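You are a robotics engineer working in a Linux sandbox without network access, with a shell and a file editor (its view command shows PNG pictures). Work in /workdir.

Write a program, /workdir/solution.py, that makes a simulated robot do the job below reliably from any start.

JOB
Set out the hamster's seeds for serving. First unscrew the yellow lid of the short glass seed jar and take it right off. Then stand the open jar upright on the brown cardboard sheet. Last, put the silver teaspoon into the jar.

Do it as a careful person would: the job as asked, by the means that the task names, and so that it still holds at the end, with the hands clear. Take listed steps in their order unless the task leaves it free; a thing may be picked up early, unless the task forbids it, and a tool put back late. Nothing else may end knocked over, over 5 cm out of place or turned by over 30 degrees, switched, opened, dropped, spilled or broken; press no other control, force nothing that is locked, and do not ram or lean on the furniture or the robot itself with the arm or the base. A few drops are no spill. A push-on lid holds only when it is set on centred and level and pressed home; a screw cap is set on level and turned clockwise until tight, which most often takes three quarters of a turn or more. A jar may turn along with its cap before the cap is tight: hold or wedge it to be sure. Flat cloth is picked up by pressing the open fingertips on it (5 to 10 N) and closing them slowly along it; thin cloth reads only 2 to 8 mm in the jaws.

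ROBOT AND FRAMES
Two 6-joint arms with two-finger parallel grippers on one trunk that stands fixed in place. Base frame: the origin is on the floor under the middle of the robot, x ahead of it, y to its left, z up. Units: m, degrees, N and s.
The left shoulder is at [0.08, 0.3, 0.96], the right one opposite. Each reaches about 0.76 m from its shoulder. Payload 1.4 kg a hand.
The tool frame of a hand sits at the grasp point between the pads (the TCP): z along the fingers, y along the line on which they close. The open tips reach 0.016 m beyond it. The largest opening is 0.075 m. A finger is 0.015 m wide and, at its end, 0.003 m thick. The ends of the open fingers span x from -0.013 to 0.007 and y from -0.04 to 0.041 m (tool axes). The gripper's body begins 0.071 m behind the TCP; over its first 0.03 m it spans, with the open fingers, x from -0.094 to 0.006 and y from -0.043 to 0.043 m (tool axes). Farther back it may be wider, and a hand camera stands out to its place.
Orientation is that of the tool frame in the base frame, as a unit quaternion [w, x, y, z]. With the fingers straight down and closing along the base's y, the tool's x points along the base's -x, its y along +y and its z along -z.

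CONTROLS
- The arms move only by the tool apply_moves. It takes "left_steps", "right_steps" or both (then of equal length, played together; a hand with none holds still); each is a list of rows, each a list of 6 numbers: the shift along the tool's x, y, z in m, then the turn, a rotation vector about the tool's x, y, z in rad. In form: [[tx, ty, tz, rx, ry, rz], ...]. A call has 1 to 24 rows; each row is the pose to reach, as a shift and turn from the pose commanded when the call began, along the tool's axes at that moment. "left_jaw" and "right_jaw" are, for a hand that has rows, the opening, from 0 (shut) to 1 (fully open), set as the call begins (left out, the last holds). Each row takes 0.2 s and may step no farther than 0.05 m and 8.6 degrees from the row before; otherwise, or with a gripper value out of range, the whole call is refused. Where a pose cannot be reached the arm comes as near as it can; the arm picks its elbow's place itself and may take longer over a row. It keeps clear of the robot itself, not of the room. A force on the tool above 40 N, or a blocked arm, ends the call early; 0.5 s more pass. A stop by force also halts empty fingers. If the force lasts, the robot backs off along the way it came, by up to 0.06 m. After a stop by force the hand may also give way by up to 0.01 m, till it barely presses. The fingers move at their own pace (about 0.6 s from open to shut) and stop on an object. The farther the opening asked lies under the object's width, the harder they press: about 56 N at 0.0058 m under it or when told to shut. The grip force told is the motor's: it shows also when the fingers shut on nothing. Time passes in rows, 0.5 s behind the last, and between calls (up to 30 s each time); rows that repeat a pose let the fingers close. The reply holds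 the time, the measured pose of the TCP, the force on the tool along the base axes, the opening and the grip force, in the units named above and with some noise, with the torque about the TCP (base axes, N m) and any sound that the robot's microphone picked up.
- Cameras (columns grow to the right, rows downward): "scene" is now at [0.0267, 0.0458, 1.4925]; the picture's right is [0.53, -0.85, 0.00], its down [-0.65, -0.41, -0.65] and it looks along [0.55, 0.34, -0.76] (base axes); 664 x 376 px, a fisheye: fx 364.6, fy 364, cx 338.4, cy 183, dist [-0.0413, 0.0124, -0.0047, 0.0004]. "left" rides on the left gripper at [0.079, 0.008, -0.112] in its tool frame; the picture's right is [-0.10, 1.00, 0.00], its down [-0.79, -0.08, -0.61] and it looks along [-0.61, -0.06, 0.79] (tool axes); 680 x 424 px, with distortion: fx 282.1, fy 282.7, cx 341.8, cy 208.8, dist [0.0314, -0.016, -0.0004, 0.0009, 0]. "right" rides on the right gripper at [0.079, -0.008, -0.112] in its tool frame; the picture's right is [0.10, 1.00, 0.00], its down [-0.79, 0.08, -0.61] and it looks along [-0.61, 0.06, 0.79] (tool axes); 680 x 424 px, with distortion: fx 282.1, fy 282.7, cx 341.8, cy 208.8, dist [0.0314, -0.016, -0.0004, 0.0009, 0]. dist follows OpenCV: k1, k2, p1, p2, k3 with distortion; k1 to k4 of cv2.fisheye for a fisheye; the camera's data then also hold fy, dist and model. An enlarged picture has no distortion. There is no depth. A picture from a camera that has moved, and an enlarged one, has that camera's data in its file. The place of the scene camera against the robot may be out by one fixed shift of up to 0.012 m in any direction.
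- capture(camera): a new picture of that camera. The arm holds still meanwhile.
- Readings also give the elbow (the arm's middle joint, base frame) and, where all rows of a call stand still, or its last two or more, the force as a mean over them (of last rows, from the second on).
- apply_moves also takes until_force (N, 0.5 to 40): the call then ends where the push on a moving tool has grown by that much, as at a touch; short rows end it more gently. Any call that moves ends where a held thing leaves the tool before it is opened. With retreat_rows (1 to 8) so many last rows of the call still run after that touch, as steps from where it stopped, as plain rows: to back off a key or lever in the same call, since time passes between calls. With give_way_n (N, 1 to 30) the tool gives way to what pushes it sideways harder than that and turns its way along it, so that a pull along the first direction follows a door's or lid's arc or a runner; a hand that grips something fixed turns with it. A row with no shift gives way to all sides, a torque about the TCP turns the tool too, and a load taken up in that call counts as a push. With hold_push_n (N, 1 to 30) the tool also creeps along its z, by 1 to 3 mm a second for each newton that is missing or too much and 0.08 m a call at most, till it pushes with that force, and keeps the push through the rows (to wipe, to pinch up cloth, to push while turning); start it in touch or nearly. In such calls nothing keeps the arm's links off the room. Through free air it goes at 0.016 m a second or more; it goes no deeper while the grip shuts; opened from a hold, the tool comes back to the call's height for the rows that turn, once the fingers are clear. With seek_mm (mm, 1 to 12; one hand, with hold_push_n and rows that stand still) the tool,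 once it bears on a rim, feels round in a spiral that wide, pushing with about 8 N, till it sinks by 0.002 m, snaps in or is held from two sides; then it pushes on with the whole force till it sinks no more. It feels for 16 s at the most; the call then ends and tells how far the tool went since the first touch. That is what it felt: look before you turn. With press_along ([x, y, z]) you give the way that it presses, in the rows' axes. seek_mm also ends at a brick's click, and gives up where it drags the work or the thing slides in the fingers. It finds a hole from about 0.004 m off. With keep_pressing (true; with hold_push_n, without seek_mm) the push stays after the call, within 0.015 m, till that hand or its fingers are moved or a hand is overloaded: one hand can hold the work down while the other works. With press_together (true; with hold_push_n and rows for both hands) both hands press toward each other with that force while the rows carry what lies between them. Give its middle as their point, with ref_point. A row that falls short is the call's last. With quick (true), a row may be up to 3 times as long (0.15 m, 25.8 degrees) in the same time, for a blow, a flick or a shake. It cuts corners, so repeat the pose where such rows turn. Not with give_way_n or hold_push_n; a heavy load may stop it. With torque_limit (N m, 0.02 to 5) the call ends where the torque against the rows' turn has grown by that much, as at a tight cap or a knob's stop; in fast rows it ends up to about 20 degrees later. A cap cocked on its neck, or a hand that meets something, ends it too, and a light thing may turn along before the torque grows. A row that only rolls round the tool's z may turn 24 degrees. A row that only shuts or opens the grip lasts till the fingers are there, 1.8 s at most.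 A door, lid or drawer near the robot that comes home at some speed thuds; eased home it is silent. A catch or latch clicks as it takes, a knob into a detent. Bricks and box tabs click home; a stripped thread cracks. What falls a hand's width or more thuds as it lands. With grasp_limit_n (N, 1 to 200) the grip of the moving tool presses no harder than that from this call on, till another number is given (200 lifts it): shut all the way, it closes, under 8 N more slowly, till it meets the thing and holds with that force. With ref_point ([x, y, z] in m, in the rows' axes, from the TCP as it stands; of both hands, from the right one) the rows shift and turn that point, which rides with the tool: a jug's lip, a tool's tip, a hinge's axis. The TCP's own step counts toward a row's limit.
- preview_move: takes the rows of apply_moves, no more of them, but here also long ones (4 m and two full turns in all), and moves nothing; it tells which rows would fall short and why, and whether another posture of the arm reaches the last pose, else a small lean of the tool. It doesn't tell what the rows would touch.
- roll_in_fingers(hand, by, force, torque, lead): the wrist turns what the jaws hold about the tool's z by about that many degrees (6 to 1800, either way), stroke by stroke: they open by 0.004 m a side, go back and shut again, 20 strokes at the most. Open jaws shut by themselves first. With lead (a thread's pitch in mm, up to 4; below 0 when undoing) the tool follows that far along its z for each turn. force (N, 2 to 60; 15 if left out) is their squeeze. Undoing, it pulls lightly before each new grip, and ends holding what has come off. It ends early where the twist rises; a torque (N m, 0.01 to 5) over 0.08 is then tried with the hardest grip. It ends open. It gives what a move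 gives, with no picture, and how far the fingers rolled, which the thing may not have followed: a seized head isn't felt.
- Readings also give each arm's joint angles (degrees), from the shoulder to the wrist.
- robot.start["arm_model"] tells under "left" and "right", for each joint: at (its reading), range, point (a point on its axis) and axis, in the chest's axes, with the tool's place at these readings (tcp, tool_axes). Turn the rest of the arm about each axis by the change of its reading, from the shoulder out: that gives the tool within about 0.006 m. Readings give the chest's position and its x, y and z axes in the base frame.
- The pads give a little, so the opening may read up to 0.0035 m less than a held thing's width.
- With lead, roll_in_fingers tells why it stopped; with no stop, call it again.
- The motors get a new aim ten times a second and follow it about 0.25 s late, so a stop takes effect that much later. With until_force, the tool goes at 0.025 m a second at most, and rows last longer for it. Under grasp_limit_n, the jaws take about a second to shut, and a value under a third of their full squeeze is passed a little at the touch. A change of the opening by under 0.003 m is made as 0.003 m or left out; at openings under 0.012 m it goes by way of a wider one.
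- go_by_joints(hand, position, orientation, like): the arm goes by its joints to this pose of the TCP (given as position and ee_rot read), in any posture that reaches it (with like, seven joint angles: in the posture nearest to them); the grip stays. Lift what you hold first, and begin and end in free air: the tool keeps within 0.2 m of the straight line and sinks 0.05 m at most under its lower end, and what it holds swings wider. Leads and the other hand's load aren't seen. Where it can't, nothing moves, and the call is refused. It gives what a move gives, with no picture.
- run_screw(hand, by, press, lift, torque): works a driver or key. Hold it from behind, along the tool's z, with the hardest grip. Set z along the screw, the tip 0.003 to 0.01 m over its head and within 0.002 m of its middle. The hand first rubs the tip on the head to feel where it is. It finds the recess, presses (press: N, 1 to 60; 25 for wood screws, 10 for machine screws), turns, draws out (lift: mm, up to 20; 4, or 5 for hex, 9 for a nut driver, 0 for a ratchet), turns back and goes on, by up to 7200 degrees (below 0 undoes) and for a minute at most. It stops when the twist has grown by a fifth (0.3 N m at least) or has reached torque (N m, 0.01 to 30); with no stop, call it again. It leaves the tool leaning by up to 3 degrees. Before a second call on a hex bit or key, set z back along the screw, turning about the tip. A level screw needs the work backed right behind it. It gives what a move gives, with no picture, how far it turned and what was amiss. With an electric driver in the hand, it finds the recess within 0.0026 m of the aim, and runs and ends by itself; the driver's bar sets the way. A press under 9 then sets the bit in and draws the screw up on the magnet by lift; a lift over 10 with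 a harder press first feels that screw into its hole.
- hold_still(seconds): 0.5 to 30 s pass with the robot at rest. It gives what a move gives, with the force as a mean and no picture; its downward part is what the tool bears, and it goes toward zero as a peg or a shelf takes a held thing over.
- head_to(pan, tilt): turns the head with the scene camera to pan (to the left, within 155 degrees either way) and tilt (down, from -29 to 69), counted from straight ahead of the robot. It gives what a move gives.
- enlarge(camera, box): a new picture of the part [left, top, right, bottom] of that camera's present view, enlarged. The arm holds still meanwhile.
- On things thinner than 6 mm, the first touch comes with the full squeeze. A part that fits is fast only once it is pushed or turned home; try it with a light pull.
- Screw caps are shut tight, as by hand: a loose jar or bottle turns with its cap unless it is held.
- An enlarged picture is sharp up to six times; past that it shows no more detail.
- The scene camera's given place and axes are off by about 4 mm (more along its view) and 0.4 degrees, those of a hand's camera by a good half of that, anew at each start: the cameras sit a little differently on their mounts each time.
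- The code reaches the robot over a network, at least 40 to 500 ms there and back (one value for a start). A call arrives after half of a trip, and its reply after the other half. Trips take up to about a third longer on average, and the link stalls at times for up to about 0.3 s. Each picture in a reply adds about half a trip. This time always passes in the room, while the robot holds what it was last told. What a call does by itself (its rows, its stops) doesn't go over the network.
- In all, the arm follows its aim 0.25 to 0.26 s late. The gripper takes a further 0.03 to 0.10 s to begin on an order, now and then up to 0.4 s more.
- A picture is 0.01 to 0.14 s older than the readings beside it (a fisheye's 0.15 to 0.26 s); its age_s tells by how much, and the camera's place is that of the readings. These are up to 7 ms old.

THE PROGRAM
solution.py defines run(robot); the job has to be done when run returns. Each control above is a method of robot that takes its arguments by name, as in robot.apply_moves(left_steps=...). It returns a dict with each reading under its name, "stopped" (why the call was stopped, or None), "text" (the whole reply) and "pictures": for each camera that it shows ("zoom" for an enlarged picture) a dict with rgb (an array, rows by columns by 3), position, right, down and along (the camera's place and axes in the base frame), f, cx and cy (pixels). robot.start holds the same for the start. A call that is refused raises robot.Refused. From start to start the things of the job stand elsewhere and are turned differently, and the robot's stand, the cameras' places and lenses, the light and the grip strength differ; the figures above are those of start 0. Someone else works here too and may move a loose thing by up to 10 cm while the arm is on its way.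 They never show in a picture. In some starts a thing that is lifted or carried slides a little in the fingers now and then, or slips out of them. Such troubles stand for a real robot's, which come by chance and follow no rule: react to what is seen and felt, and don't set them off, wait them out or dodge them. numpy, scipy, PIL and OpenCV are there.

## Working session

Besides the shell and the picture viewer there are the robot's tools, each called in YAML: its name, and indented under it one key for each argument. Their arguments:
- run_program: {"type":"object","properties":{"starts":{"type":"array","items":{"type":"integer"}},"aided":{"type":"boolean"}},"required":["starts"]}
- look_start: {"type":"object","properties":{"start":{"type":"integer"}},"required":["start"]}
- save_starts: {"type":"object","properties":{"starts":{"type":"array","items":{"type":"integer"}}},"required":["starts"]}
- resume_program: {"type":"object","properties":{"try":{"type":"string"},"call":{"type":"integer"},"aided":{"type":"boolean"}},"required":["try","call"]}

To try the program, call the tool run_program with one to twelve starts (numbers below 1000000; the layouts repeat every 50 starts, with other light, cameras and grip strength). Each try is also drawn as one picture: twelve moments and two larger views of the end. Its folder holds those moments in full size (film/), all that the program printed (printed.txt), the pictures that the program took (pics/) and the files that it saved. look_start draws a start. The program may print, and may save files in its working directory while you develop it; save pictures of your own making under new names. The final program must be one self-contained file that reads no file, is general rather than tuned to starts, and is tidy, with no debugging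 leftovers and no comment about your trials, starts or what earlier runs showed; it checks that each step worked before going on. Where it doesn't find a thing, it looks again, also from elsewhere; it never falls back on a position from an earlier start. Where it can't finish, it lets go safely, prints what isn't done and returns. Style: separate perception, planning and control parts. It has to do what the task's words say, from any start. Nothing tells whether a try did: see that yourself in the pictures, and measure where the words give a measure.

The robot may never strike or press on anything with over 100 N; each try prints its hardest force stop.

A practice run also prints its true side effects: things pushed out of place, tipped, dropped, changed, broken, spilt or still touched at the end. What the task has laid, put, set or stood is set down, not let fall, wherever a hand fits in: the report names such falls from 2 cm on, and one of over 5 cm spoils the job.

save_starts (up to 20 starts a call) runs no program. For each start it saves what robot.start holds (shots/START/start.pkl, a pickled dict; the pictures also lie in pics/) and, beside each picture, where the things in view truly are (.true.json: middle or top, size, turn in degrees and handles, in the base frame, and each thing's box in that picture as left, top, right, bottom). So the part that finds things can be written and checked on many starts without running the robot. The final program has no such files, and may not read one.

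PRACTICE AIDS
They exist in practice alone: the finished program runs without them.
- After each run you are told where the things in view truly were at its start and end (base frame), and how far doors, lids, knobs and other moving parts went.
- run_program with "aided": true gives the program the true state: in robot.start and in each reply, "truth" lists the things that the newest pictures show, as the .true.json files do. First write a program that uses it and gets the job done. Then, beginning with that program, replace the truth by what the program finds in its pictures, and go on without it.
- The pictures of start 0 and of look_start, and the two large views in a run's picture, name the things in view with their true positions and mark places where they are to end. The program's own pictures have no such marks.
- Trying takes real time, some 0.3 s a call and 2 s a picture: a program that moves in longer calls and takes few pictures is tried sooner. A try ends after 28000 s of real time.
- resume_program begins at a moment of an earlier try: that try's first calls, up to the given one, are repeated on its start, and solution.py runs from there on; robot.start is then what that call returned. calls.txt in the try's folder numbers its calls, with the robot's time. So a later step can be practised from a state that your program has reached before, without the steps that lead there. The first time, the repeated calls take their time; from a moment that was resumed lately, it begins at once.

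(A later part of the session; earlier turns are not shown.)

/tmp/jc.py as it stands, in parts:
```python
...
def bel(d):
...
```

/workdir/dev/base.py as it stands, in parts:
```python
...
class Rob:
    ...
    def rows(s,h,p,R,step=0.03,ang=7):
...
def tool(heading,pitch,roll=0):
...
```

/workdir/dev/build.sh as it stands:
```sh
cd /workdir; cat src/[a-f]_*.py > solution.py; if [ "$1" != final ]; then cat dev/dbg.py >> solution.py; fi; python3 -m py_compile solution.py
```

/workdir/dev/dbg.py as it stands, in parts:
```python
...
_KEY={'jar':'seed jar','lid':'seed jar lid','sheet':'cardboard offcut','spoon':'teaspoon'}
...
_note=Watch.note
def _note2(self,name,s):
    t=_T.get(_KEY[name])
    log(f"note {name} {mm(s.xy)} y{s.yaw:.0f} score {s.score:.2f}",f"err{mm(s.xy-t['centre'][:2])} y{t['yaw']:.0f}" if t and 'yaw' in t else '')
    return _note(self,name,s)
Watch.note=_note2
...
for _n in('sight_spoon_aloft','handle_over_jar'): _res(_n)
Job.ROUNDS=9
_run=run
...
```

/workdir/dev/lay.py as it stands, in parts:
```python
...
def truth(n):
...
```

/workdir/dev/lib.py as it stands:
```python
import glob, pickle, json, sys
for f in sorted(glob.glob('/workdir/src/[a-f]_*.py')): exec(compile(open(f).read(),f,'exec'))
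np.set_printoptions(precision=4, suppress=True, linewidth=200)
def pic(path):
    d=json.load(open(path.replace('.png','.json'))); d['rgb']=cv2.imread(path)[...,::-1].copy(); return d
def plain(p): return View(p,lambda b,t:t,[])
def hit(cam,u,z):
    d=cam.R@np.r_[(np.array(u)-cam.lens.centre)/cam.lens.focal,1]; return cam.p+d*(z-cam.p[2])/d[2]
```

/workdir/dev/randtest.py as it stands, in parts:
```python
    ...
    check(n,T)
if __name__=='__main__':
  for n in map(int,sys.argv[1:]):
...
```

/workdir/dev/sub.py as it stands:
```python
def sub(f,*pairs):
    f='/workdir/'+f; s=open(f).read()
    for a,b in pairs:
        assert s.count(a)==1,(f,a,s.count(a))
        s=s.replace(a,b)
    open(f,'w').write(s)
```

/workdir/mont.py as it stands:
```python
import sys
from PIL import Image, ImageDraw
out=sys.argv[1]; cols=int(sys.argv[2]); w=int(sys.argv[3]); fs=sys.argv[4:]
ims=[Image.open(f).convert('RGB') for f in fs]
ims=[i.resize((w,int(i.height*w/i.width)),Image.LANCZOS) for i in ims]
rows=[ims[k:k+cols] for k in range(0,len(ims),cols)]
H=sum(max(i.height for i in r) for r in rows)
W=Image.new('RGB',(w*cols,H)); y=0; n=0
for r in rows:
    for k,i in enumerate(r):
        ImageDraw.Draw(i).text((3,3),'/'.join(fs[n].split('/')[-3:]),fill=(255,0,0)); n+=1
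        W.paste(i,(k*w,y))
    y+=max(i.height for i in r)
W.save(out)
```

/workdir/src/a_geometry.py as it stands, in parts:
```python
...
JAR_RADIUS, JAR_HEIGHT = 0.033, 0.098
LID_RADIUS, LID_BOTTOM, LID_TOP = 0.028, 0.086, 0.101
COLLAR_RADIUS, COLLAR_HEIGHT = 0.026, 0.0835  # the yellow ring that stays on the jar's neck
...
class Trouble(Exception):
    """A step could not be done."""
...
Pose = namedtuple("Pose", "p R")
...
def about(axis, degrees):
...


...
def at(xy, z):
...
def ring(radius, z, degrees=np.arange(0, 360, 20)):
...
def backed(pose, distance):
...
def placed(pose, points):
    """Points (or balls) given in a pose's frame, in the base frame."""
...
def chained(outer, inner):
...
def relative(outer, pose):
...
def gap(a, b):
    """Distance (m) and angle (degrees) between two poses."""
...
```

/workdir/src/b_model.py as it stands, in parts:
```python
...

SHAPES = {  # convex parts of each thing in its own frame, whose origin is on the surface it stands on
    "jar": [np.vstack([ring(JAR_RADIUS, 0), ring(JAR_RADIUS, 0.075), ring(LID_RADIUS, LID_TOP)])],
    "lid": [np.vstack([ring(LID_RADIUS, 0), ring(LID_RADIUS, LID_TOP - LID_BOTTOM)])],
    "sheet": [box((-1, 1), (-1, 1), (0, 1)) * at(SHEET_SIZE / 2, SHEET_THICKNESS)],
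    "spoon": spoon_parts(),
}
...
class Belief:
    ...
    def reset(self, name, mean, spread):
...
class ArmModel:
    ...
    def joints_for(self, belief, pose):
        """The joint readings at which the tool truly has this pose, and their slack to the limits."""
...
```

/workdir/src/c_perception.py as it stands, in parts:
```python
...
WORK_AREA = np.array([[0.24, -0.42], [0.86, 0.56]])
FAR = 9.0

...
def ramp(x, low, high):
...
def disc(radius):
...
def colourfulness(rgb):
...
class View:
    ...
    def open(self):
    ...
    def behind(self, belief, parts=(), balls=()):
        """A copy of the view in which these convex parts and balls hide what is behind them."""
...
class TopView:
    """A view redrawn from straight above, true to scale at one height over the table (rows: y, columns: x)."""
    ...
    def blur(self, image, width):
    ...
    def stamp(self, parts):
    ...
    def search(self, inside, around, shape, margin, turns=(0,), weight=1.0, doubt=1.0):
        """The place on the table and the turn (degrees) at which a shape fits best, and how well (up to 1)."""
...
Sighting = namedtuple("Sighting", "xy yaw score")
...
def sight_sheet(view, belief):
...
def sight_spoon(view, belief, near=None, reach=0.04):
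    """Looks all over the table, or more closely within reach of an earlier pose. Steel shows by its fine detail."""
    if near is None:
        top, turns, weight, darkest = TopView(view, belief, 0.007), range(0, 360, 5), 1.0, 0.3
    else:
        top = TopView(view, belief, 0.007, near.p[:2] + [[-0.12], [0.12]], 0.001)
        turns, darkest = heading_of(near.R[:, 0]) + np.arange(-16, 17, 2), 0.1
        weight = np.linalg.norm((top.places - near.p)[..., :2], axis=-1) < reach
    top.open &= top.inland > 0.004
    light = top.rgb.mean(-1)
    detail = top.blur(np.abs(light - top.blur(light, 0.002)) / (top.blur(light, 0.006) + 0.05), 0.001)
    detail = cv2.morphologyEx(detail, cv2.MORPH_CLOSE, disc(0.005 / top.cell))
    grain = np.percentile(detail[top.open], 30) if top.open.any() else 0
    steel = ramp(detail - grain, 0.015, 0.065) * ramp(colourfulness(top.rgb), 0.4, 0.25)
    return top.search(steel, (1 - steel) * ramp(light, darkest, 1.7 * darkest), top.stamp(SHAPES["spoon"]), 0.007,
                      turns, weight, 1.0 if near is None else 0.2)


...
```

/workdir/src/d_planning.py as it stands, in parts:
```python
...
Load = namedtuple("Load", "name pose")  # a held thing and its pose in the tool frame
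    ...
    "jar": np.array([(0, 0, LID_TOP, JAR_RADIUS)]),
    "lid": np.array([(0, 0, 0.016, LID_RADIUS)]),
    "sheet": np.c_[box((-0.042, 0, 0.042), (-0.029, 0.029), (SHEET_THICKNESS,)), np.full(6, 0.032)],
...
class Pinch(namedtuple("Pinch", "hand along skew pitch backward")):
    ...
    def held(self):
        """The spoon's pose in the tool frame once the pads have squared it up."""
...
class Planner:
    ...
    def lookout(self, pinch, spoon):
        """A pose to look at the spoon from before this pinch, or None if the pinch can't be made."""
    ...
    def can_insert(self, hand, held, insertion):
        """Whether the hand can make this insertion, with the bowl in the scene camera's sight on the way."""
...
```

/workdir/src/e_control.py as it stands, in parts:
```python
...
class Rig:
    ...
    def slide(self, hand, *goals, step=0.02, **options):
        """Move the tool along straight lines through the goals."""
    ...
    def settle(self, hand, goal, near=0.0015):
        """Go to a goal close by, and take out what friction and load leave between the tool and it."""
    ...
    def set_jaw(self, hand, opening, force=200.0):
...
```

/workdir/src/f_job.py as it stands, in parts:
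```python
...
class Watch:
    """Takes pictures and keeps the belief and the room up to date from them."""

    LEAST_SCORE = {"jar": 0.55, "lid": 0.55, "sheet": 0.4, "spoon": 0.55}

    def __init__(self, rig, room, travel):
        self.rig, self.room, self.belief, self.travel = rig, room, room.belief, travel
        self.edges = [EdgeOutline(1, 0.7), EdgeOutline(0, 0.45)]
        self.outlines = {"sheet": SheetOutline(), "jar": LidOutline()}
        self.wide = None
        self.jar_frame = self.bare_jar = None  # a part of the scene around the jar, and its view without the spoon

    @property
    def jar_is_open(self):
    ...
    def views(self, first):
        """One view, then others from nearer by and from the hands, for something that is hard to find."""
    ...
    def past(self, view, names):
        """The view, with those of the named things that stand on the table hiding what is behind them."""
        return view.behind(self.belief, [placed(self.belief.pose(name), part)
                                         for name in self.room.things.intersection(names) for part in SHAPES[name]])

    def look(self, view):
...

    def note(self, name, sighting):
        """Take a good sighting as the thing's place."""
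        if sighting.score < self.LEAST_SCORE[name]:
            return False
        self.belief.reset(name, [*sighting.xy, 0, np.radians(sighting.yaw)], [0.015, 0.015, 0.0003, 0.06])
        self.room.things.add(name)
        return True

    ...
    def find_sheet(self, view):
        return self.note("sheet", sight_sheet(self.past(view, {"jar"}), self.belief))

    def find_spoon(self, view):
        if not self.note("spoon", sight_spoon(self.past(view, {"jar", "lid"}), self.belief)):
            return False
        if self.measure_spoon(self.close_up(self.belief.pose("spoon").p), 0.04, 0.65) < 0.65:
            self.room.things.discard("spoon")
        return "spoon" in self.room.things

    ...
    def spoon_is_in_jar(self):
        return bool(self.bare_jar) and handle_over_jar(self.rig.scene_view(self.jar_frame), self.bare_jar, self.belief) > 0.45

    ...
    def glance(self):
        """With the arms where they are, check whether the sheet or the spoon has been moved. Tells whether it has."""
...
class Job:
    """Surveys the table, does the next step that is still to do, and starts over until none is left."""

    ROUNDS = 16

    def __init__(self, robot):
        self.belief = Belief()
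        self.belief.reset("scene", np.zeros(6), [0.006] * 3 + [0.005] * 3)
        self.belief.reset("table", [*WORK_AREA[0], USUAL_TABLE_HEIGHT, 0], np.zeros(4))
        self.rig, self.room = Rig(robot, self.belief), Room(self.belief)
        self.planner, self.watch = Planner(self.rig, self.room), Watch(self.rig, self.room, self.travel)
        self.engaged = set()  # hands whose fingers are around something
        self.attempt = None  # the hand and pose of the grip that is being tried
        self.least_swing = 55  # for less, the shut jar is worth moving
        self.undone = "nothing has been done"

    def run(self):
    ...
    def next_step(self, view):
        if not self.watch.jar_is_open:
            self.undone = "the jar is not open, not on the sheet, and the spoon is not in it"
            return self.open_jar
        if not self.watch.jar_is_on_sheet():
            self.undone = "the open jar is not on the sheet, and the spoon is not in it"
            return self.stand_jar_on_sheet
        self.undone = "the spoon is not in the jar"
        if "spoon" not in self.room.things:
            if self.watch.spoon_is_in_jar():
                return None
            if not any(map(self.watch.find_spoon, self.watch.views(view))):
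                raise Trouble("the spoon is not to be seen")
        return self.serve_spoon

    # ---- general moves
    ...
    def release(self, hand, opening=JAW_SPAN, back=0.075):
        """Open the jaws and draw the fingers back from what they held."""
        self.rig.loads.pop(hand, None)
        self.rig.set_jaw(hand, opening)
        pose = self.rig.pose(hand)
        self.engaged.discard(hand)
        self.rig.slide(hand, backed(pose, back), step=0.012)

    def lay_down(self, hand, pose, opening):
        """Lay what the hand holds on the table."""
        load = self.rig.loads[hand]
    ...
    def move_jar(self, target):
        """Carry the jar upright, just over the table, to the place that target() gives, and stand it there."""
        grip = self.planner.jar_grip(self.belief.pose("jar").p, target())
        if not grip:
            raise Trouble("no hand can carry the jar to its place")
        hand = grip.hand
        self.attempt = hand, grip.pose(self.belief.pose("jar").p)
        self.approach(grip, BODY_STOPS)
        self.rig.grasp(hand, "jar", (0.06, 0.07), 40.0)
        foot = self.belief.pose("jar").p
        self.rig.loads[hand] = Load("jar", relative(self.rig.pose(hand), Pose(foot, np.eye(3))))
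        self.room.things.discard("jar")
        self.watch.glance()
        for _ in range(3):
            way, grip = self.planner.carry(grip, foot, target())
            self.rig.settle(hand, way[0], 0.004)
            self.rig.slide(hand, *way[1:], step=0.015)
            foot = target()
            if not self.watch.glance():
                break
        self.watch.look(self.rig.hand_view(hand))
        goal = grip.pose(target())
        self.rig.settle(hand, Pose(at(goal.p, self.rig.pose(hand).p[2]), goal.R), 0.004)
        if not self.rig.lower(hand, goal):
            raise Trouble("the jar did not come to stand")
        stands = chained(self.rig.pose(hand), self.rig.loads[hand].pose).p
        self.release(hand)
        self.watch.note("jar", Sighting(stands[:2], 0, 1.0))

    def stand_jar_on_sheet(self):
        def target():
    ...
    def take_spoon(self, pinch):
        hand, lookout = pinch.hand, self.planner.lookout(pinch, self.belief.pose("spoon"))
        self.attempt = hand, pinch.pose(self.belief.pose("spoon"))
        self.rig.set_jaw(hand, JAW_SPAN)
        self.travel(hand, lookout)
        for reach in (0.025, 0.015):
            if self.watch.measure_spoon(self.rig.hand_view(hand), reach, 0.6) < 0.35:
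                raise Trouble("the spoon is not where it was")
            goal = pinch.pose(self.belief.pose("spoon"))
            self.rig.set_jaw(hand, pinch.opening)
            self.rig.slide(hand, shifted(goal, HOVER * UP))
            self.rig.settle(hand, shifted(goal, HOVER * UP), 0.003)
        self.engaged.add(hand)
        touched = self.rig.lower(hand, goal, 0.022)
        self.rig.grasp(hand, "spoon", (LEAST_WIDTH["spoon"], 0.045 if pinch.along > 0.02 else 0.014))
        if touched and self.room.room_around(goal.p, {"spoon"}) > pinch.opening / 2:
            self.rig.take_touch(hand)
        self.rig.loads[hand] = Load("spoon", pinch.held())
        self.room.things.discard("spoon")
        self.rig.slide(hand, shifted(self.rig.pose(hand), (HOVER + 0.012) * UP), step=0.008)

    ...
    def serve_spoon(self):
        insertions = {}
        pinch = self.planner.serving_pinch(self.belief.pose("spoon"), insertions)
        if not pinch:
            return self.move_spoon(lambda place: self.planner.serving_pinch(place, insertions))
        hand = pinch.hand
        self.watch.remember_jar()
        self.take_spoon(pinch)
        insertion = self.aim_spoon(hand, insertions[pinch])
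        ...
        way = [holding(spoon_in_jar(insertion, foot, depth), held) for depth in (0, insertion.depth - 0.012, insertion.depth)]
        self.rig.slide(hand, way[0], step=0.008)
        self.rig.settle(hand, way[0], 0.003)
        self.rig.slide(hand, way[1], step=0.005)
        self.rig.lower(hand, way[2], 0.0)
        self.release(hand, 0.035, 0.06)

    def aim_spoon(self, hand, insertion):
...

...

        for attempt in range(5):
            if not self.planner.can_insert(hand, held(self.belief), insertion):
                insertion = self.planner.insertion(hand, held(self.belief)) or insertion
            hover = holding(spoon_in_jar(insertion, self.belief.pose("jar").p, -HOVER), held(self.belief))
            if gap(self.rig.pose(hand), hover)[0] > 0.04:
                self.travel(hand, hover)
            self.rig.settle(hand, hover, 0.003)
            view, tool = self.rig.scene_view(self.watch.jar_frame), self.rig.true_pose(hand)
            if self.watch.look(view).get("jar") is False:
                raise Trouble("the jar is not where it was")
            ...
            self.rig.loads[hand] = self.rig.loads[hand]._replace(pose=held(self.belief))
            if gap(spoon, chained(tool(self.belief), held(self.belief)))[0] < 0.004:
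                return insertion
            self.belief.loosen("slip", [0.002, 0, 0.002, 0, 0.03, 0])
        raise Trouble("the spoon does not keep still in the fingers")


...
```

```bash
cd /workdir; cat > /tmp/s5.py <<'E'
exec(open('/tmp/jc.py').read().split("if __name__")[0])
from multiprocessing import Pool
cv2.setNumThreads(1)
def ss(view, belief, mode):
    top, turns, weight, darkest = TopView(view, belief, 0.007), range(0, 360, 5), 1.0, 0.3
    top.open &= top.inland > 0.004
    light = top.rgb.mean(-1)
    detail = top.blur(np.abs(light - top.blur(light, 0.002)) / (top.blur(light, 0.006) + 0.05), 0.001)
    detail = cv2.morphologyEx(detail, cv2.MORPH_CLOSE, disc(0.005 / top.cell))
    grain = np.percentile(detail[top.open], 30) if top.open.any() else 0
    col=colourfulness(top.rgb)
    if mode: col=cv2.morphologyEx(col,cv2.MORPH_OPEN,disc(0.008/top.cell))
    steel = ramp(detail - grain, 0.015, 0.065) * ramp(col, 0.4, 0.25)
    return top.search(steel, (1 - steel) * ramp(light, darkest, 1.7 * darkest), top.stamp(SHAPES["spoon"]), 0.007, turns, weight, 1.0)
def f(c):
    d,p,jar,lid,sp=c; v=plain(pic(p)); b=bel(d); T=truth(int(d.split('start')[1])%50)
    b.reset('table',[*(np.array(T['water dish']['centre'][:2])-.33),.75,0],np.zeros(4))
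    parts=[SHAPES['jar'][0]+at(jar,.752)]+([SHAPES['lid'][0]+at(lid,.75)] if lid is not None else [])
    v=v.behind(b,parts); o=[]
    for m in(0,1):
        s=ss(v,b,m); o+=[np.linalg.norm(s.xy-sp) if sp is not None else -1,s.score]
    return o
C=pickle.load(open('/tmp/sc.pkl','rb')); C=[c for i,c in enumerate(C) if c[4] is None or i%3==0 or '018' in c[0]]
R=np.array(Pool(2).map(f,C)); on=R[:,0]>=0
for k in(0,1):
    e,s=R[:,2*k],R[:,2*k+1]
    print(k,on.sum(),'wrong',int((e[on]>.03).sum()),np.round(np.sort(s[on])[[0,1,2,3,5,10,30]],2),'| in jar best false',np.round(np.sort(s[~on])[[0,15,-5,-3,-2,-1]],2))
for c,r in zip(C,R):
    if c[4] is not None and (r[3]<.8 or r[2]>.03): print(c[0][-11:],c[1][-12:],np.round(r,2))
E
time python3 /tmp/s5.py
```

```text
0 98 wrong 1 [0.35 0.54 0.58 0.64 0.66 0.75 0.88] | in jar best false [0.3  0.37 0.6  0.63 0.63 0.66]
1 98 wrong 1 [0.38 0.54 0.58 0.64 0.66 0.76 0.88] | in jar best false [0.31 0.38 0.6  0.63 0.63 0.66]
/013_start4 095_zoom.png [0.01 0.64 0.01 0.64]
/014_start7 007_zoom.png [0.01 0.67 0.01 0.7 ]
/014_start7 158_zoom.png [0.01 0.77 0.01 0.77]
/015_start8 069_zoom.png [0.02 0.75 0.02 0.76]
016_start20 105_zoom.png [0.02 0.64 0.02 0.64]
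016_start23 007_zoom.png [0.01 0.79 0.01 0.8 ]
017_start20 102_zoom.png [0.02 0.58 0.02 0.58]
017_start28 129_zoom.png [0.   0.78 0.   0.78]
018_start25 220_zoom.png [0.01 0.75 0.01 0.75]
018_start53 245_zoom.png [0.02 0.35 0.02 0.38]
018_start54 007_zoom.png [0.01 0.78 0.01 0.78]
018_start54 093_zoom.png [0.01 0.66 0.01 0.66]
018_start56 216_zoom.png [0.11 0.54 0.11 0.54]
018_start56 237_zoom.png [0.01 0.71 0.01 0.71]
018_start57 007_zoom.png [0.02 0.7  0.02 0.73]
018_start70 007_zoom.png [0.02 0.78 0.02 0.78]
real	1m40.807s
user	3m14.616s
sys	0m1.247s
```

```bash
cd /workdir; cat > /tmp/s6.py <<'E'
exec(open('/tmp/s5.py').read().split("def f(c)")[0])
def prep(c):
    d,p,jar,lid,sp=c; v=plain(pic(p)); b=bel(d); T=truth(int(d.split('start')[1])%50)
    b.reset('table',[*(np.array(T['water dish']['centre'][:2])-.33),.75,0],np.zeros(4))
    parts=[SHAPES['jar'][0]+at(jar,.752)]+([SHAPES['lid'][0]+at(lid,.75)] if lid is not None else [])
    return v.behind(b,parts),b
if __name__=='__main__':
  C=pickle.load(open('/tmp/sc.pkl','rb')); rows=[]
  pick=[c for c in C if any(a in c[0] and k in c[1] for a,k in(('018_start53','245_'),('017_start20','102_'),('018_start56','216_'),('013_start4','095_'),('018_start54','093_')))]
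  _s=TopView.search; M={}
  def search(self,inside,around,*a,**k): M.update(t=self,i=inside,a=around); return _s(self,inside,around,*a,**k)
  TopView.search=search
  n=0
  for c in pick+[c for c in C if c[4] is None]:
    v,b=prep(c); s=sight_spoon(v,b)
    if c[4] is None:
        if s.score<.55: continue
        n+=1
        if n>4: break
    xy=s.xy if c[4] is None else c[4]; t=M['t']; u=((xy-t.origin)/t.cell).astype(int)+60
    cut=lambda im:np.pad(im,((60,60),(60,60),(0,0)))[u[1]-50:u[1]+50,u[0]-50:u[0]+50]
    a=cut(t.rgb); m=cut(np.dstack([M['i'],M['a']*.5,~t.open]).astype(np.float32))
    im=cv2.resize(np.clip(np.vstack([a*220,m*255]),0,255).astype(np.uint8),None,fx=2,fy=2); cv2.putText(im,f"{c[0].split('start')[1]} {s.score:.2f}",(2,14),0,.5,(255,0,0),1); rows.append(im)
  cv2.imwrite('/tmp/m.jpg',np.hstack(rows)[...,::-1])
E
python3 /tmp/s6.py
```

```text
(no output)
```

View /tmp/m.jpg

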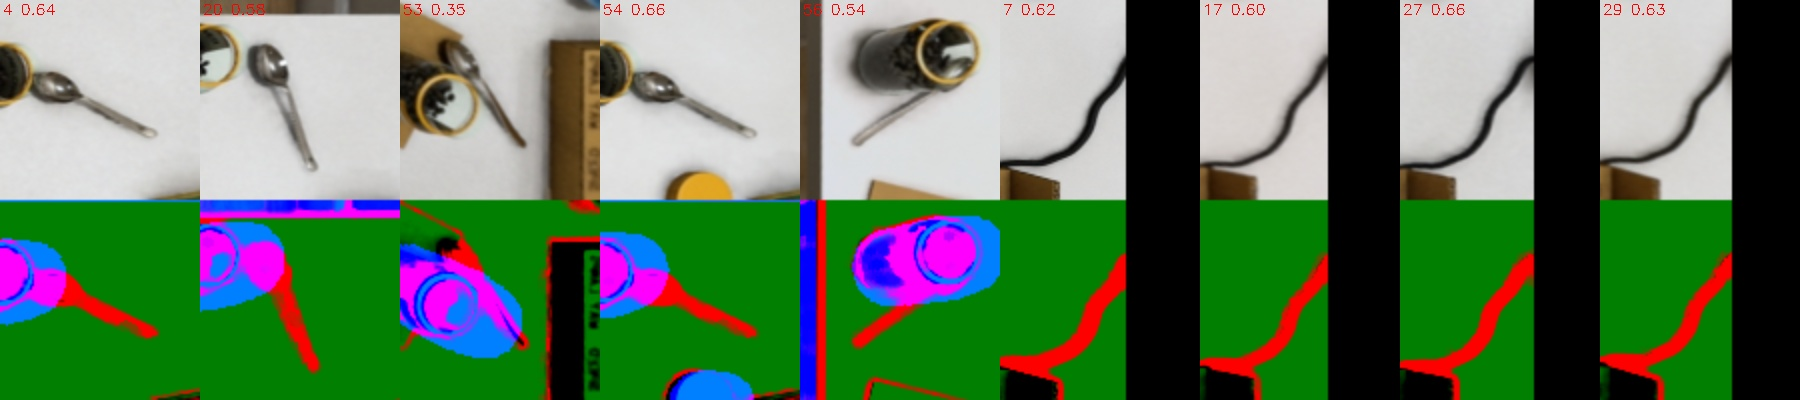

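```bash
cd /workdir; cat > /tmp/e.py <<'E'
exec(open('dev/sub.py').read())
sub('src/b_model.py' if 'SHAPES = {' in open('src/b_model.py').read() else 'src/a_geometry.py',
('''    "lid": [np.vstack([ring(LID_RADIUS, 0)''','''    "open jar": [np.vstack([ring(JAR_RADIUS, 0), ring(JAR_RADIUS, 0.07), ring(COLLAR_RADIUS, COLLAR_HEIGHT)])],
    "lid": [np.vstack([ring(LID_RADIUS, 0)'''))
sub('src/c_perception.py',
('''    steel = ramp(detail - grain, 0.015, 0.065) * ramp(colourfulness(top.rgb), 0.4, 0.25)
    return top.search(steel, (1 - steel) * ramp(light, darkest, 1.7 * darkest), top.stamp(SHAPES["spoon"]), 0.007,
                      turns, weight, 1.0 if near is None else 0.2)
''','''    painted = cv2.morphologyEx(colourfulness(top.rgb), cv2.MORPH_OPEN, disc(0.008 / top.cell))
    steel = ramp(detail - grain, 0.015, 0.065) * ramp(painted, 0.4, 0.25)
    inside = steel * ramp(light, 0.08, 0.18) if near is None else steel  # a black cord is no spoon
    return top.search(inside, (1 - steel) * ramp(light, darkest, 1.7 * darkest), top.stamp(SHAPES["spoon"]), 0.007,
                      turns, weight, 1.0 if near is None else 0.2)
'''))
sub('src/d_planning.py',
('''    "lid": np.array([(0, 0, 0.016''','''    "standing spoon": np.array([(0, 0, 0.15, JAR_RADIUS)]),
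    "lid": np.array([(0, 0, 0.016'''))
sub('src/f_job.py',
('''    LEAST_SCORE = {"jar": 0.55, "lid": 0.55, "sheet": 0.4, "spoon": 0.55}

''',''),
('''    def note(self, name, sighting):
        """Take a good sighting as the thing's place."""
        if sighting.score < self.LEAST_SCORE[name]:''','''    def note(self, name, sighting, least=0.55):
        """Take a good sighting as the thing's place."""
        if sighting.score < least:'''),
('''sight_sheet(self.past(view, {"jar"}), self.belief))

''','''sight_sheet(self.past(view, {"jar"}), self.belief), 0.4)

'''),
('''sight_spoon(self.past(view, {"jar", "lid"}), self.belief)):
            return False''','''sight_spoon(self.past(view, {"jar", "lid"}), self.belief), 0.45):
            return False'''),
('''        return view.behind(self.belief, [placed(self.belief.pose(name), part)
                                         for name in self.room.things.intersection(names) for part in SHAPES[name]])
''','''        shapes = {**SHAPES, "jar": SHAPES["open jar" if self.jar_is_open else "jar"]}
        return view.behind(self.belief, [placed(self.belief.pose(name), part)
                                         for name in self.room.things.intersection(names) for part in shapes[name]])
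'''),
('''self.bare_jar, self.belief) > 0.45''','''self.bare_jar, self.belief) > 0.8'''),
('''        if "spoon" not in self.room.things:
            if self.watch.spoon_is_in_jar():
                return None
            if not any(map(self.watch.find_spoon, self.watch.views(view))):
                raise Trouble("the spoon is not to be seen")
        return self.serve_spoon
''','''        if self.spoon_was_over_jar and self.watch.spoon_is_in_jar():
            return None
        if "spoon" in self.room.things or any(map(self.watch.find_spoon, self.watch.views(view))):
            return self.serve_spoon
        if self.watch.spoon_is_in_jar():
            return None
        raise Trouble("the spoon is not to be seen")
'''),
('''        self.undone = "nothing has been done"
''','''        self.spoon_was_over_jar = False  # when it last left the hand
        self.undone = "nothing has been done"
'''),
('''        hand, lookout = pinch.hand, self.planner.lookout(pinch, self.belief.pose("spoon"))
''','''        hand, lookout = pinch.hand, self.planner.lookout(pinch, self.belief.pose("spoon"))
        self.spoon_was_over_jar = False
'''),
('''        self.rig.slide(hand, way[0], step=0.008)
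        self.rig.settle(hand, way[0], 0.003)''','''        self.spoon_was_over_jar = True
        self.rig.slide(hand, way[0], step=0.008)
        self.rig.settle(hand, way[0], 0.003)'''),
('''        self.release(hand, 0.035, 0.06)
''','''        self.watch.note("standing spoon", Sighting(foot[:2], 0, 1.0))
        self.release(hand, 0.035, 0.05)
'''),
('''        for attempt in range(5):
            if not self.planner.can_insert(hand, held(self.belief), insertion):
                insertion = self.planner.insertion(hand, held(self.belief)) or insertion
''','''        for _ in range(6):
'''),
('''            if gap(spoon, chained(tool(self.belief), held(self.belief)))[0] < 0.004:
                return insertion
''','''            if not self.planner.can_insert(hand, held(self.belief), insertion):
                other = self.planner.insertion(hand, held(self.belief))
                if other:
                    insertion = other
                    continue
            if gap(spoon, chained(tool(self.belief), held(self.belief)))[0] < 0.004:
                return insertion
'''),
('''        self.rig.set_jaw(hand, opening)
        pose = self.rig.pose(hand)
        self.engaged.discard(hand)
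        self.rig.slide(hand, backed(pose, back), step=0.012)
''','''        self.rig.set_jaw(hand, opening)
        self.engaged.discard(hand)
        arm, way = self.rig.arms[hand], [backed(self.rig.pose(hand), d) for d in np.linspace(0.01, back, 6)]
        way = list(itertools.takewhile(lambda pose: arm.joints_for(self.belief, pose)[1] > -3, way))
        if way:
            self.rig.slide(hand, way[-1], step=0.012)
'''),
('''        self.rig.loads[hand] = Load("jar", relative(self.rig.pose(hand), Pose(foot, np.eye(3))))
        self.room.things.discard("jar")
        self.watch.glance()
        for _ in range(3):
''','''        self.rig.loads[hand] = load = Load("jar", relative(self.rig.pose(hand), Pose(foot, np.eye(3))))
        self.room.things.discard("jar")
        try:
            self.carry_jar(grip, foot, target)
        finally:
            self.watch.note("jar", Sighting(chained(self.rig.pose(hand), load.pose).p[:2], 0, 1.0))
        self.release(hand)

    def carry_jar(self, grip, foot, target):
        """Carry the held jar upright, just over the table, and lower it until it stands."""
        hand = grip.hand
        self.watch.glance()
        for _ in range(3):
'''),
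('''        """Carry the jar upright, just over the table, to the place that target() gives, and stand it there."""''',
 '''        """Stand the jar at the place that target() gives."""'''),
('''        stands = chained(self.rig.pose(hand), self.rig.loads[hand].pose).p
        self.release(hand)
        self.watch.note("jar", Sighting(stands[:2], 0, 1.0))
''',''),
('ROUNDS = 16','ROUNDS = 30'))
sub('dev/dbg.py',('def _note2(self,name,s):\n    t=_T.get(_KEY[name])','def _note2(self,name,s,*a):\n    t=_T.get(_KEY.get(name))'),('return _note(self,name,s)','return _note(self,name,s,*a)'),('Job.ROUNDS=9','Job.ROUNDS=16'))
E
python3 /tmp/e.py
cat > /tmp/s7.py <<'E'
exec(open('/tmp/s6.py').read().split("if __name__")[0].replace("SHAPES['jar'][0]","SHAPES['open jar' if lid is not None else 'jar'][0]"))
def f(c):
    v,b=prep(c); s=sight_spoon(v,b); return [np.linalg.norm(s.xy-c[4]) if c[4] is not None else -1,s.score,np.linalg.norm(s.xy-c[2])]
C=pickle.load(open('/tmp/sc.pkl','rb')); C=[c for i,c in enumerate(C) if c[4] is None or i%3==0 or '018' in c[0]]
R=np.array(Pool(2).map(f,C)); on=R[:,0]>=0; e,s=R[:,0],R[:,1]
print(on.sum(),'wrong',int((e[on]>.03).sum()),np.round(np.sort(s[on])[[0,1,2,3,5,10,30]],2),'| in jar best false',np.round(np.sort(s[~on])[[0,15,-5,-3,-2,-1]],2))
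for c,r in zip(C,R):
    if (c[4] is not None and (r[1]<.72 or r[0]>.03)) or (c[4] is None and r[1]>.45): print(c[0][-11:],c[1][-12:],np.round(r,2))
E
python3 /tmp/s7.py; sh dev/build.sh
```

```text
98 wrong 1 [0.49 0.54 0.7  0.71 0.74 0.78 0.88] | in jar best false [0.31 0.36 0.53 0.57 0.57 0.63]
/014_start7 007_zoom.png [0.01 0.7  0.08]
015_start14 226_zoom.png [-1.    0.45  0.38]
015_start16 183_zoom.png [-1.    0.48  0.37]
015_start17 269_zoom.png [-1.    0.57  0.35]
016_start22 258_zoom.png [-1.    0.47  0.36]
017_start27 237_zoom.png [-1.    0.47  0.32]
017_start29 171_zoom.png [-1.    0.57  0.44]
018_start25 256_zoom.png [-1.    0.54  0.23]
018_start53 245_zoom.png [0.02 0.49 0.08]
018_start56 216_zoom.png [0.11 0.54 0.09]
018_start56 237_zoom.png [0.01 0.71 0.07]
018_start57 222_zoom.png [-1.    0.63  0.49]
018_start70 308_zoom.png [-1.    0.53  0.21]
```

```bash
cd /workdir; cat > /tmp/s8.py <<'E'
exec(open('/tmp/s7.py').read().split("def f(c)")[0])
C=pickle.load(open('/tmp/sc.pkl','rb')); rows=[]
pick=[c for c in C if any(a in c[0] and k in c[1] for a,k in(('018_start53','245_'),('015_start17','269_'),('018_start56','216_'),('017_start29','171_'),('018_start25','256_'),('018_start57','222_'),('018_start70','308_'),('015_start16','183_')))]
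_s=TopView.search; M={}
def search(self,inside,around,*a,**k): M.update(t=self,i=inside,a=around); return _s(self,inside,around,*a,**k)
TopView.search=search
for c in pick:
    v,b=prep(c); s=sight_spoon(v,b)
    xy=s.xy; t=M['t']; u=((xy-t.origin)/t.cell).astype(int)+60
    cut=lambda im:np.pad(im,((60,60),(60,60),(0,0)))[u[1]-50:u[1]+50,u[0]-50:u[0]+50]
    a=cut(t.rgb); m=cut(np.dstack([M['i'],M['a']*.5,~t.open]).astype(np.float32))
    s2=sight_spoon(v,b,Pose(at(s.xy,.75),about('z',s.yaw)),.04); print(c[0][-11:],np.round(s.xy,2),round(s.score,2),round(s2.score,2))
    im=cv2.resize(np.clip(np.vstack([a*220,m*255]),0,255).astype(np.uint8),None,fx=2,fy=2); cv2.putText(im,f"{c[0].split('start')[1]} {s.score:.2f}",(2,14),0,.5,(255,0,0),1); rows.append(im)
cv2.imwrite('/tmp/m.jpg',np.hstack(rows)[...,::-1])
E
python3 /tmp/s8.py
```

```text
015_start16 [0.85 0.02] 0.48 0.27
015_start17 [0.83 0.08] 0.57 0.61
017_start29 [0.83 0.15] 0.57 0.62
018_start25 [0.38 0.38] 0.54 0.72
018_start53 [0.57 0.24] 0.49 0.71
018_start56 [ 0.43 -0.12] 0.54 0.72
018_start57 [ 0.85 -0.17] 0.63 0.42
018_start70 [0.43 0.27] 0.53 0.69
```

View /tmp/m.jpg

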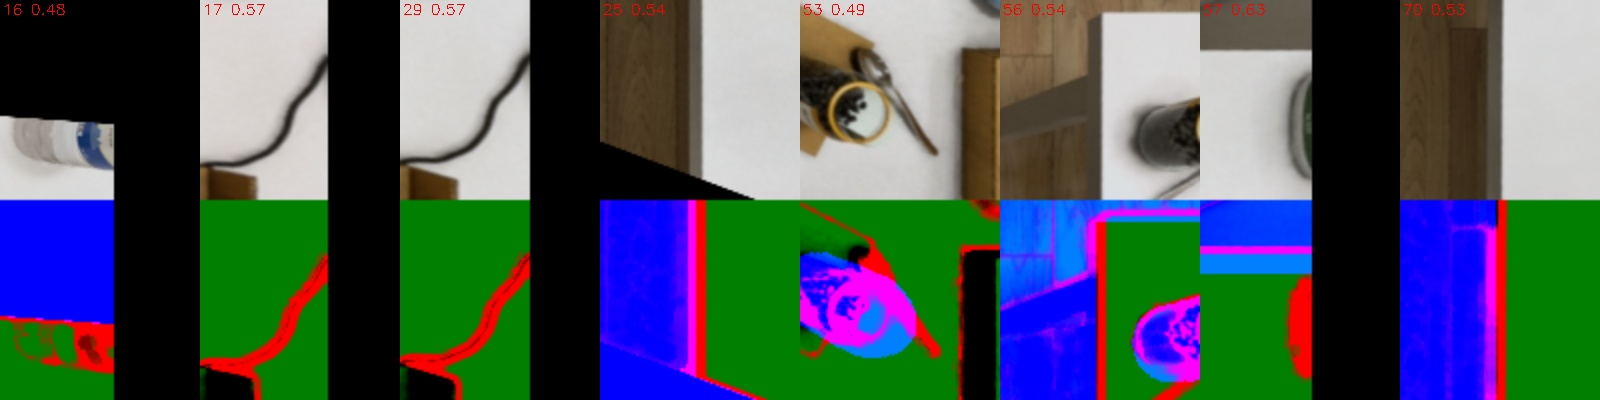

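```bash
cd /workdir; cat > /tmp/e.py <<'E'
exec(open('dev/sub.py').read())
sub('src/c_perception.py',
('''        top, turns, weight, darkest = TopView(view, belief, 0.007), range(0, 360, 5), 1.0, 0.3
''','''        top, turns, darkest = TopView(view, belief, 0.007), range(0, 360, 5), 0.3
        weight = top.places[..., 0] < FARTHEST_REACH
'''),
('''    inside = steel * ramp(light, 0.08, 0.18) if near is None else steel  # a black cord is no spoon
    return top.search(inside, ''','''    return top.search(steel, '''),
('''FAR = 9.0''','''FARTHEST_REACH = 0.76
FAR = 9.0'''),
('''    top.open &= top.inland > 0.004
''','''    top.open &= top.inland > 0.006
'''))
E
python3 /tmp/e.py; sh dev/build.sh; sed -n 205,210p runs/018_start53/calls.txt
```

```text
205 345.1 s apply_moves
206 346.5 s apply_moves
207 348.8 s apply_moves
208 352.3 s apply_moves
209 352.4 s capture
210 352.7 s enlarge
```

resume_program:
  try: "018_start53"
  call: 209
  aided: true

```text
start 53: the program ran to its end; ended at 491 s after 84 calls; force stops 0; side effects: none; picture: runs/019_start53/film.png
truly, at the start (base frame, m): seed jar middle [0.588, -0.108, 0.799], turned 161.0 degrees; cardboard offcut middle [0.487, 0.227, 0.752], turned 118.0 degrees; teaspoon middle [0.475, 0.063, 0.757], turned -135.0 degrees; seed jar lid middle [0.588, -0.108, 0.844], turned 161.0 degrees; direction lever middle [0.704, 0.261, 0.814], turned to -24.0 degrees (shut -24.0, open 24.0); speed dial middle [0.712, 0.313, 0.802], turned to 0.0 degrees (shut -120.0, open 120.0); belt switch middle [0.712, 0.368, 0.798], turned to -11.0 degrees (shut -11.0, open 11.0); lantern switch middle [0.712, 0.22, 0.798], turned to -11.0 degrees (shut -11.0, open 11.0); water dish middle [0.7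, 0.13, 0.765], turned -90.0 degrees; lap reset button middle [0.764, 0.234, 0.814], slid to -0.0 (shut 0.0, open 0.002); sponge middle [0.7, 0.02, 0.766]
truly, at the end (base frame, m): seed jar middle [0.486, 0.238, 0.803], turned -151.0 degrees; cardboard offcut middle [0.488, 0.227, 0.752], turned 118.0 degrees; teaspoon middle [0.489, 0.238, 0.828], turned 30.0 degrees
truly, parts that move: direction lever turns from -24 (shut) to 24 (open) degrees: -24 at the start, -24 to -24 on the way, -24 at the end; speed dial turns from -120 (shut) to 120 (open) degrees: 0 at the start, 0 to 0 on the way, 0 at the end; belt switch turns from -11 (shut) to 11 (open) degrees: -11 at the start, -11 to -11 on the way, -11 at the end; lantern switch turns from -11 (shut) to 11 (open) degrees: -11 at the start, -11 to -11 on the way, -11 at the end; lap reset button slides from 0 (shut) to 2 (open) mm: -0 at the start, -0 to -0 on the way, -0 at the end; spray bottle trigger turns from 0 (shut) to 20 (open) degrees: -0 at the start, -0 to -0 on the way, -0 at the end
Done: the open jar stands on the cardboard sheet with the teaspoon in it.
```

```bash
cd /workdir; grep -v "^ #" runs/019_start53/log.txt | cut -c1-130 | head -50; grep "^ #" runs/019_start53/log.txt | grep -o "jar\[[^]]*\]y[-0-9]*t[0-9]*" | uniq -c | head -20
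```

```text
== withdraw
== survey
note jar [480 228] y0 score 0.99 err[-12 -7] y-151
note sheet [474 222] y120 score 0.55 err[-14 -5] y118
look#4 scene s1.7 sheet0.84 jar1.00 table1.00 table1.00 jar[481 233] err[-11 -2] 
look#5 scene s1.5 sheet0.81 jar1.00 table1.00 jar[482 234] err[-10 -1] 
note lid [556 -90] y0 score 0.94 
note spoon [578 250] y235 score 0.66 err[-9 -3] y-129
spoon#6 scene score 0.87 spoon[577 251] err[-10 -2] y235 moved[-1 1] 
== serve_spoon
== move_spoon
== take_spoon ('left', np.float64(-0.02), 15, 46, True)
spoon#10 left score 0.63 spoon[581 252] err[-6 -1] y232 moved[4 1] hand[8 7 -9]
spoon#14 left score 0.62 spoon[583 248] err[-4 -5] y231 moved[2 -4] hand[4 5 1]
-> lower True
== lay_down
-> lower True
== release
note spoon [453 -3] y143 score 1.00 err[-15 13] y137
== withdraw
== survey
note jar [492 238] y0 score 0.99 err[6 0] y-151
note sheet [489 228] y120 score 0.60 err[1 1] y118
look#40 scene s1.0 sheet0.89 jar1.00 table1.00 table1.00 jar[488 238] err[2 0] 
look#41 scene s1.4 sheet0.89 jar1.00 table1.00 jar[488 238] err[2 0] 
note lid [566 -90] y0 score 0.94 err[3 0] y125
note spoon [464 -14] y135 score 0.91 err[-4 2] y137
spoon#42 scene score 0.99 spoon[465 -15] err[-3 1] y137 moved[1 -1] 
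== serve_spoon
== take_spoon ('right', np.float64(-0.045), 0, 90, True)
spoon#46 right score 0.89 spoon[465 -15] err[-3 1] y137 moved[0 0] hand[1 -2 -0]
spoon#49 right score 0.73 spoon[463 -15] err[-5 1] y137 moved[-2 -1] hand[1 -0 -1]
-> lower True
== aim_spoon
look#66 scene s1.2 sheet0.80 jar1.00 table0.90 jar[486 238] err[0 0] 
-> sight_spoon_aloft (array([337, 331]), np.float64(0.7003532682612397))
look#69 scene s0.7 sheet0.80 jar1.00 table0.90 jar[486 238] err[0 0] 
-> sight_spoon_aloft (array([354, 333]), np.float64(0.7413030384533733))
-> lower False
note standing spoon [486 238] y0 score 1.00 
== release
== withdraw
== survey
note jar [490 240] y0 score 0.96 err[4 2] y-151
note sheet [489 228] y114 score 0.60 err[1 1] y118
look#82 scene s1.0 sheet0.89 jar0.97 table1.00 table1.00 jar[487 239] err[1 1] 
look#83 scene s1.3 sheet0.89 jar0.97 table1.00 jar[487 239] err[1 1] 
note lid [564 -90] y0 score 0.95 err[1 0] y125
note spoon [596 528] y20 score 0.32 err[107 290] y30
-> handle_over_jar 0.9904599
      1 jar[492 235 803]y-151t0
     18 jar[486 238 803]y-151t0
```

View /workdir/runs/019_start53/film.png

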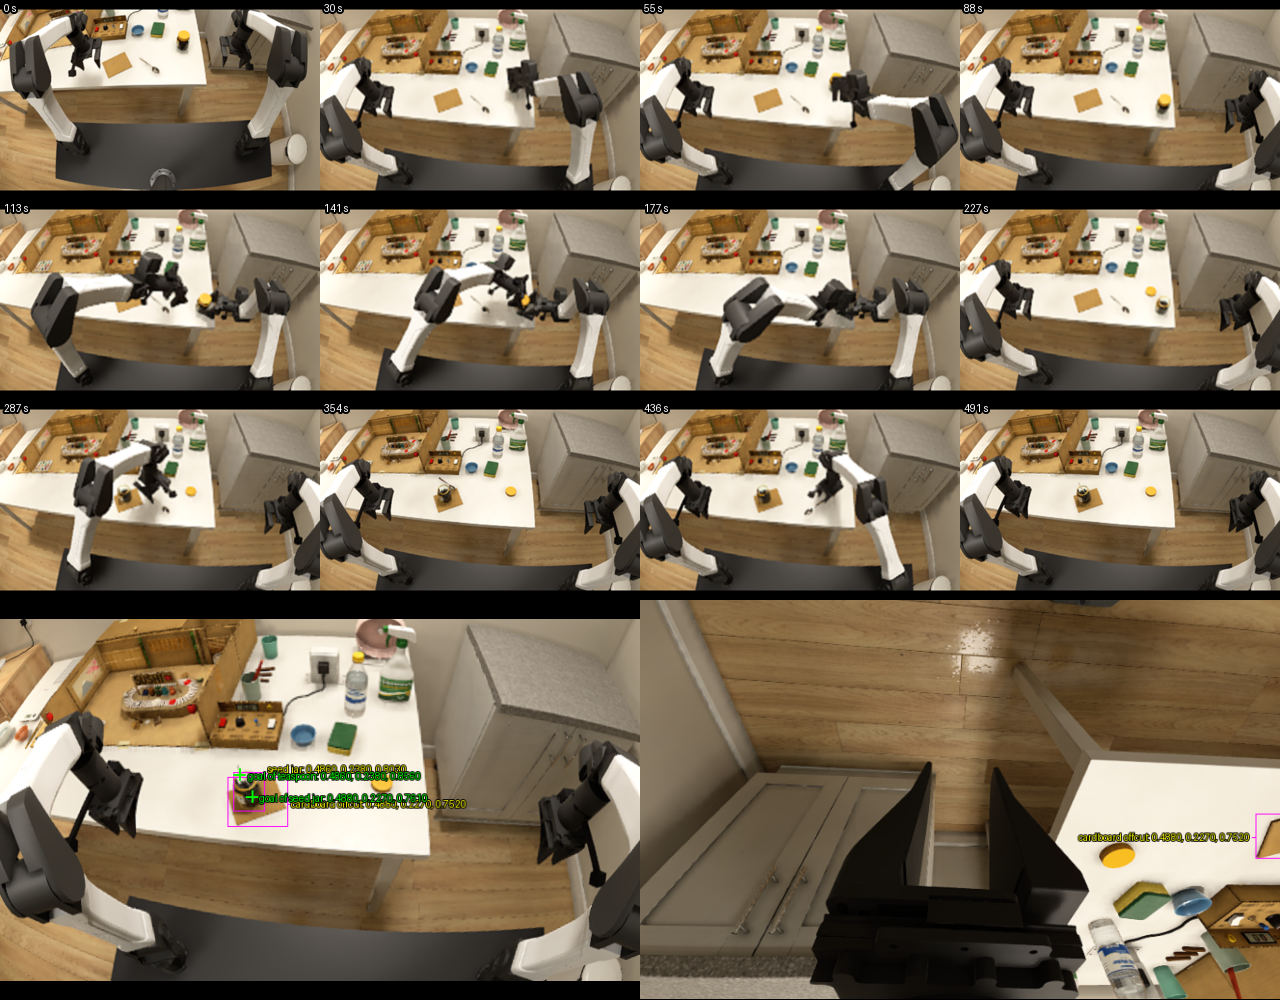

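```bash
cd /workdir; d=runs/018_start56; sed -n 318,333p $d/log.txt | cut -c1-150; python3 mont.py /tmp/m.jpg 3 600 $d/v210_left.jpg $d/v213_left.jpg $d/v211_scene.jpg
```

```text
 #200 331s L=8 p[459 31 869] d[5 8 0] h-33 F[3 -2 -1] T0.0 w74.4 jar[468 3 802]y50t9  
 #201 336s L=20 p[269 421 951] d[2 6 -2] h-0 F[0 -1 -1] T0.04 w74.4 jar[468 3 802]y50t9  
== survey
note jar [482 12] y0 score 0.96 err[14 9] y50
note sheet [519 114] y102 score 0.88 err[12 2] y104
look#203 scene s0.6 sheet1.00 jar0.92 table1.00 table1.00 jar[483 11] err[15 8] 
look#204 scene s1.4 sheet1.00 jar0.52 table1.00 jar[483 11] err[15 8] 
note lid [672 100] y0 score 0.91 err[14 4] y-24
note spoon [522 -44] y325 score 0.74 err[14 -2] y-38
spoon#205 scene score 0.77 spoon[521 -41] err[13 1] y322 moved[-1 3] 
== move_jar
== approach ('left', np.float64(-34.322), 35, np.float64(0.055))
 #206 343s L=17 p[385 85 881] d[4 6 1] h-35 F[1 0 2] T-0.06 w74.4 jar[468 3 802]y50t9  
look#207 left s1.6 sheet1.00 jar0.33 table1.00 table0.62 jar[483 11] err[15 8] {'jar': False, 'sheet': True, 'table': True}
look#208 scene s0.5 sheet0.90 jar0.52 table1.00 jar[483 11] err[15 8] 
 #209 346s L=4 p[420 53 846] d[6 6 1] h-34 F[-2 2 1] T-0.08 w74.4 jar[468 3 802]y50t9  
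```

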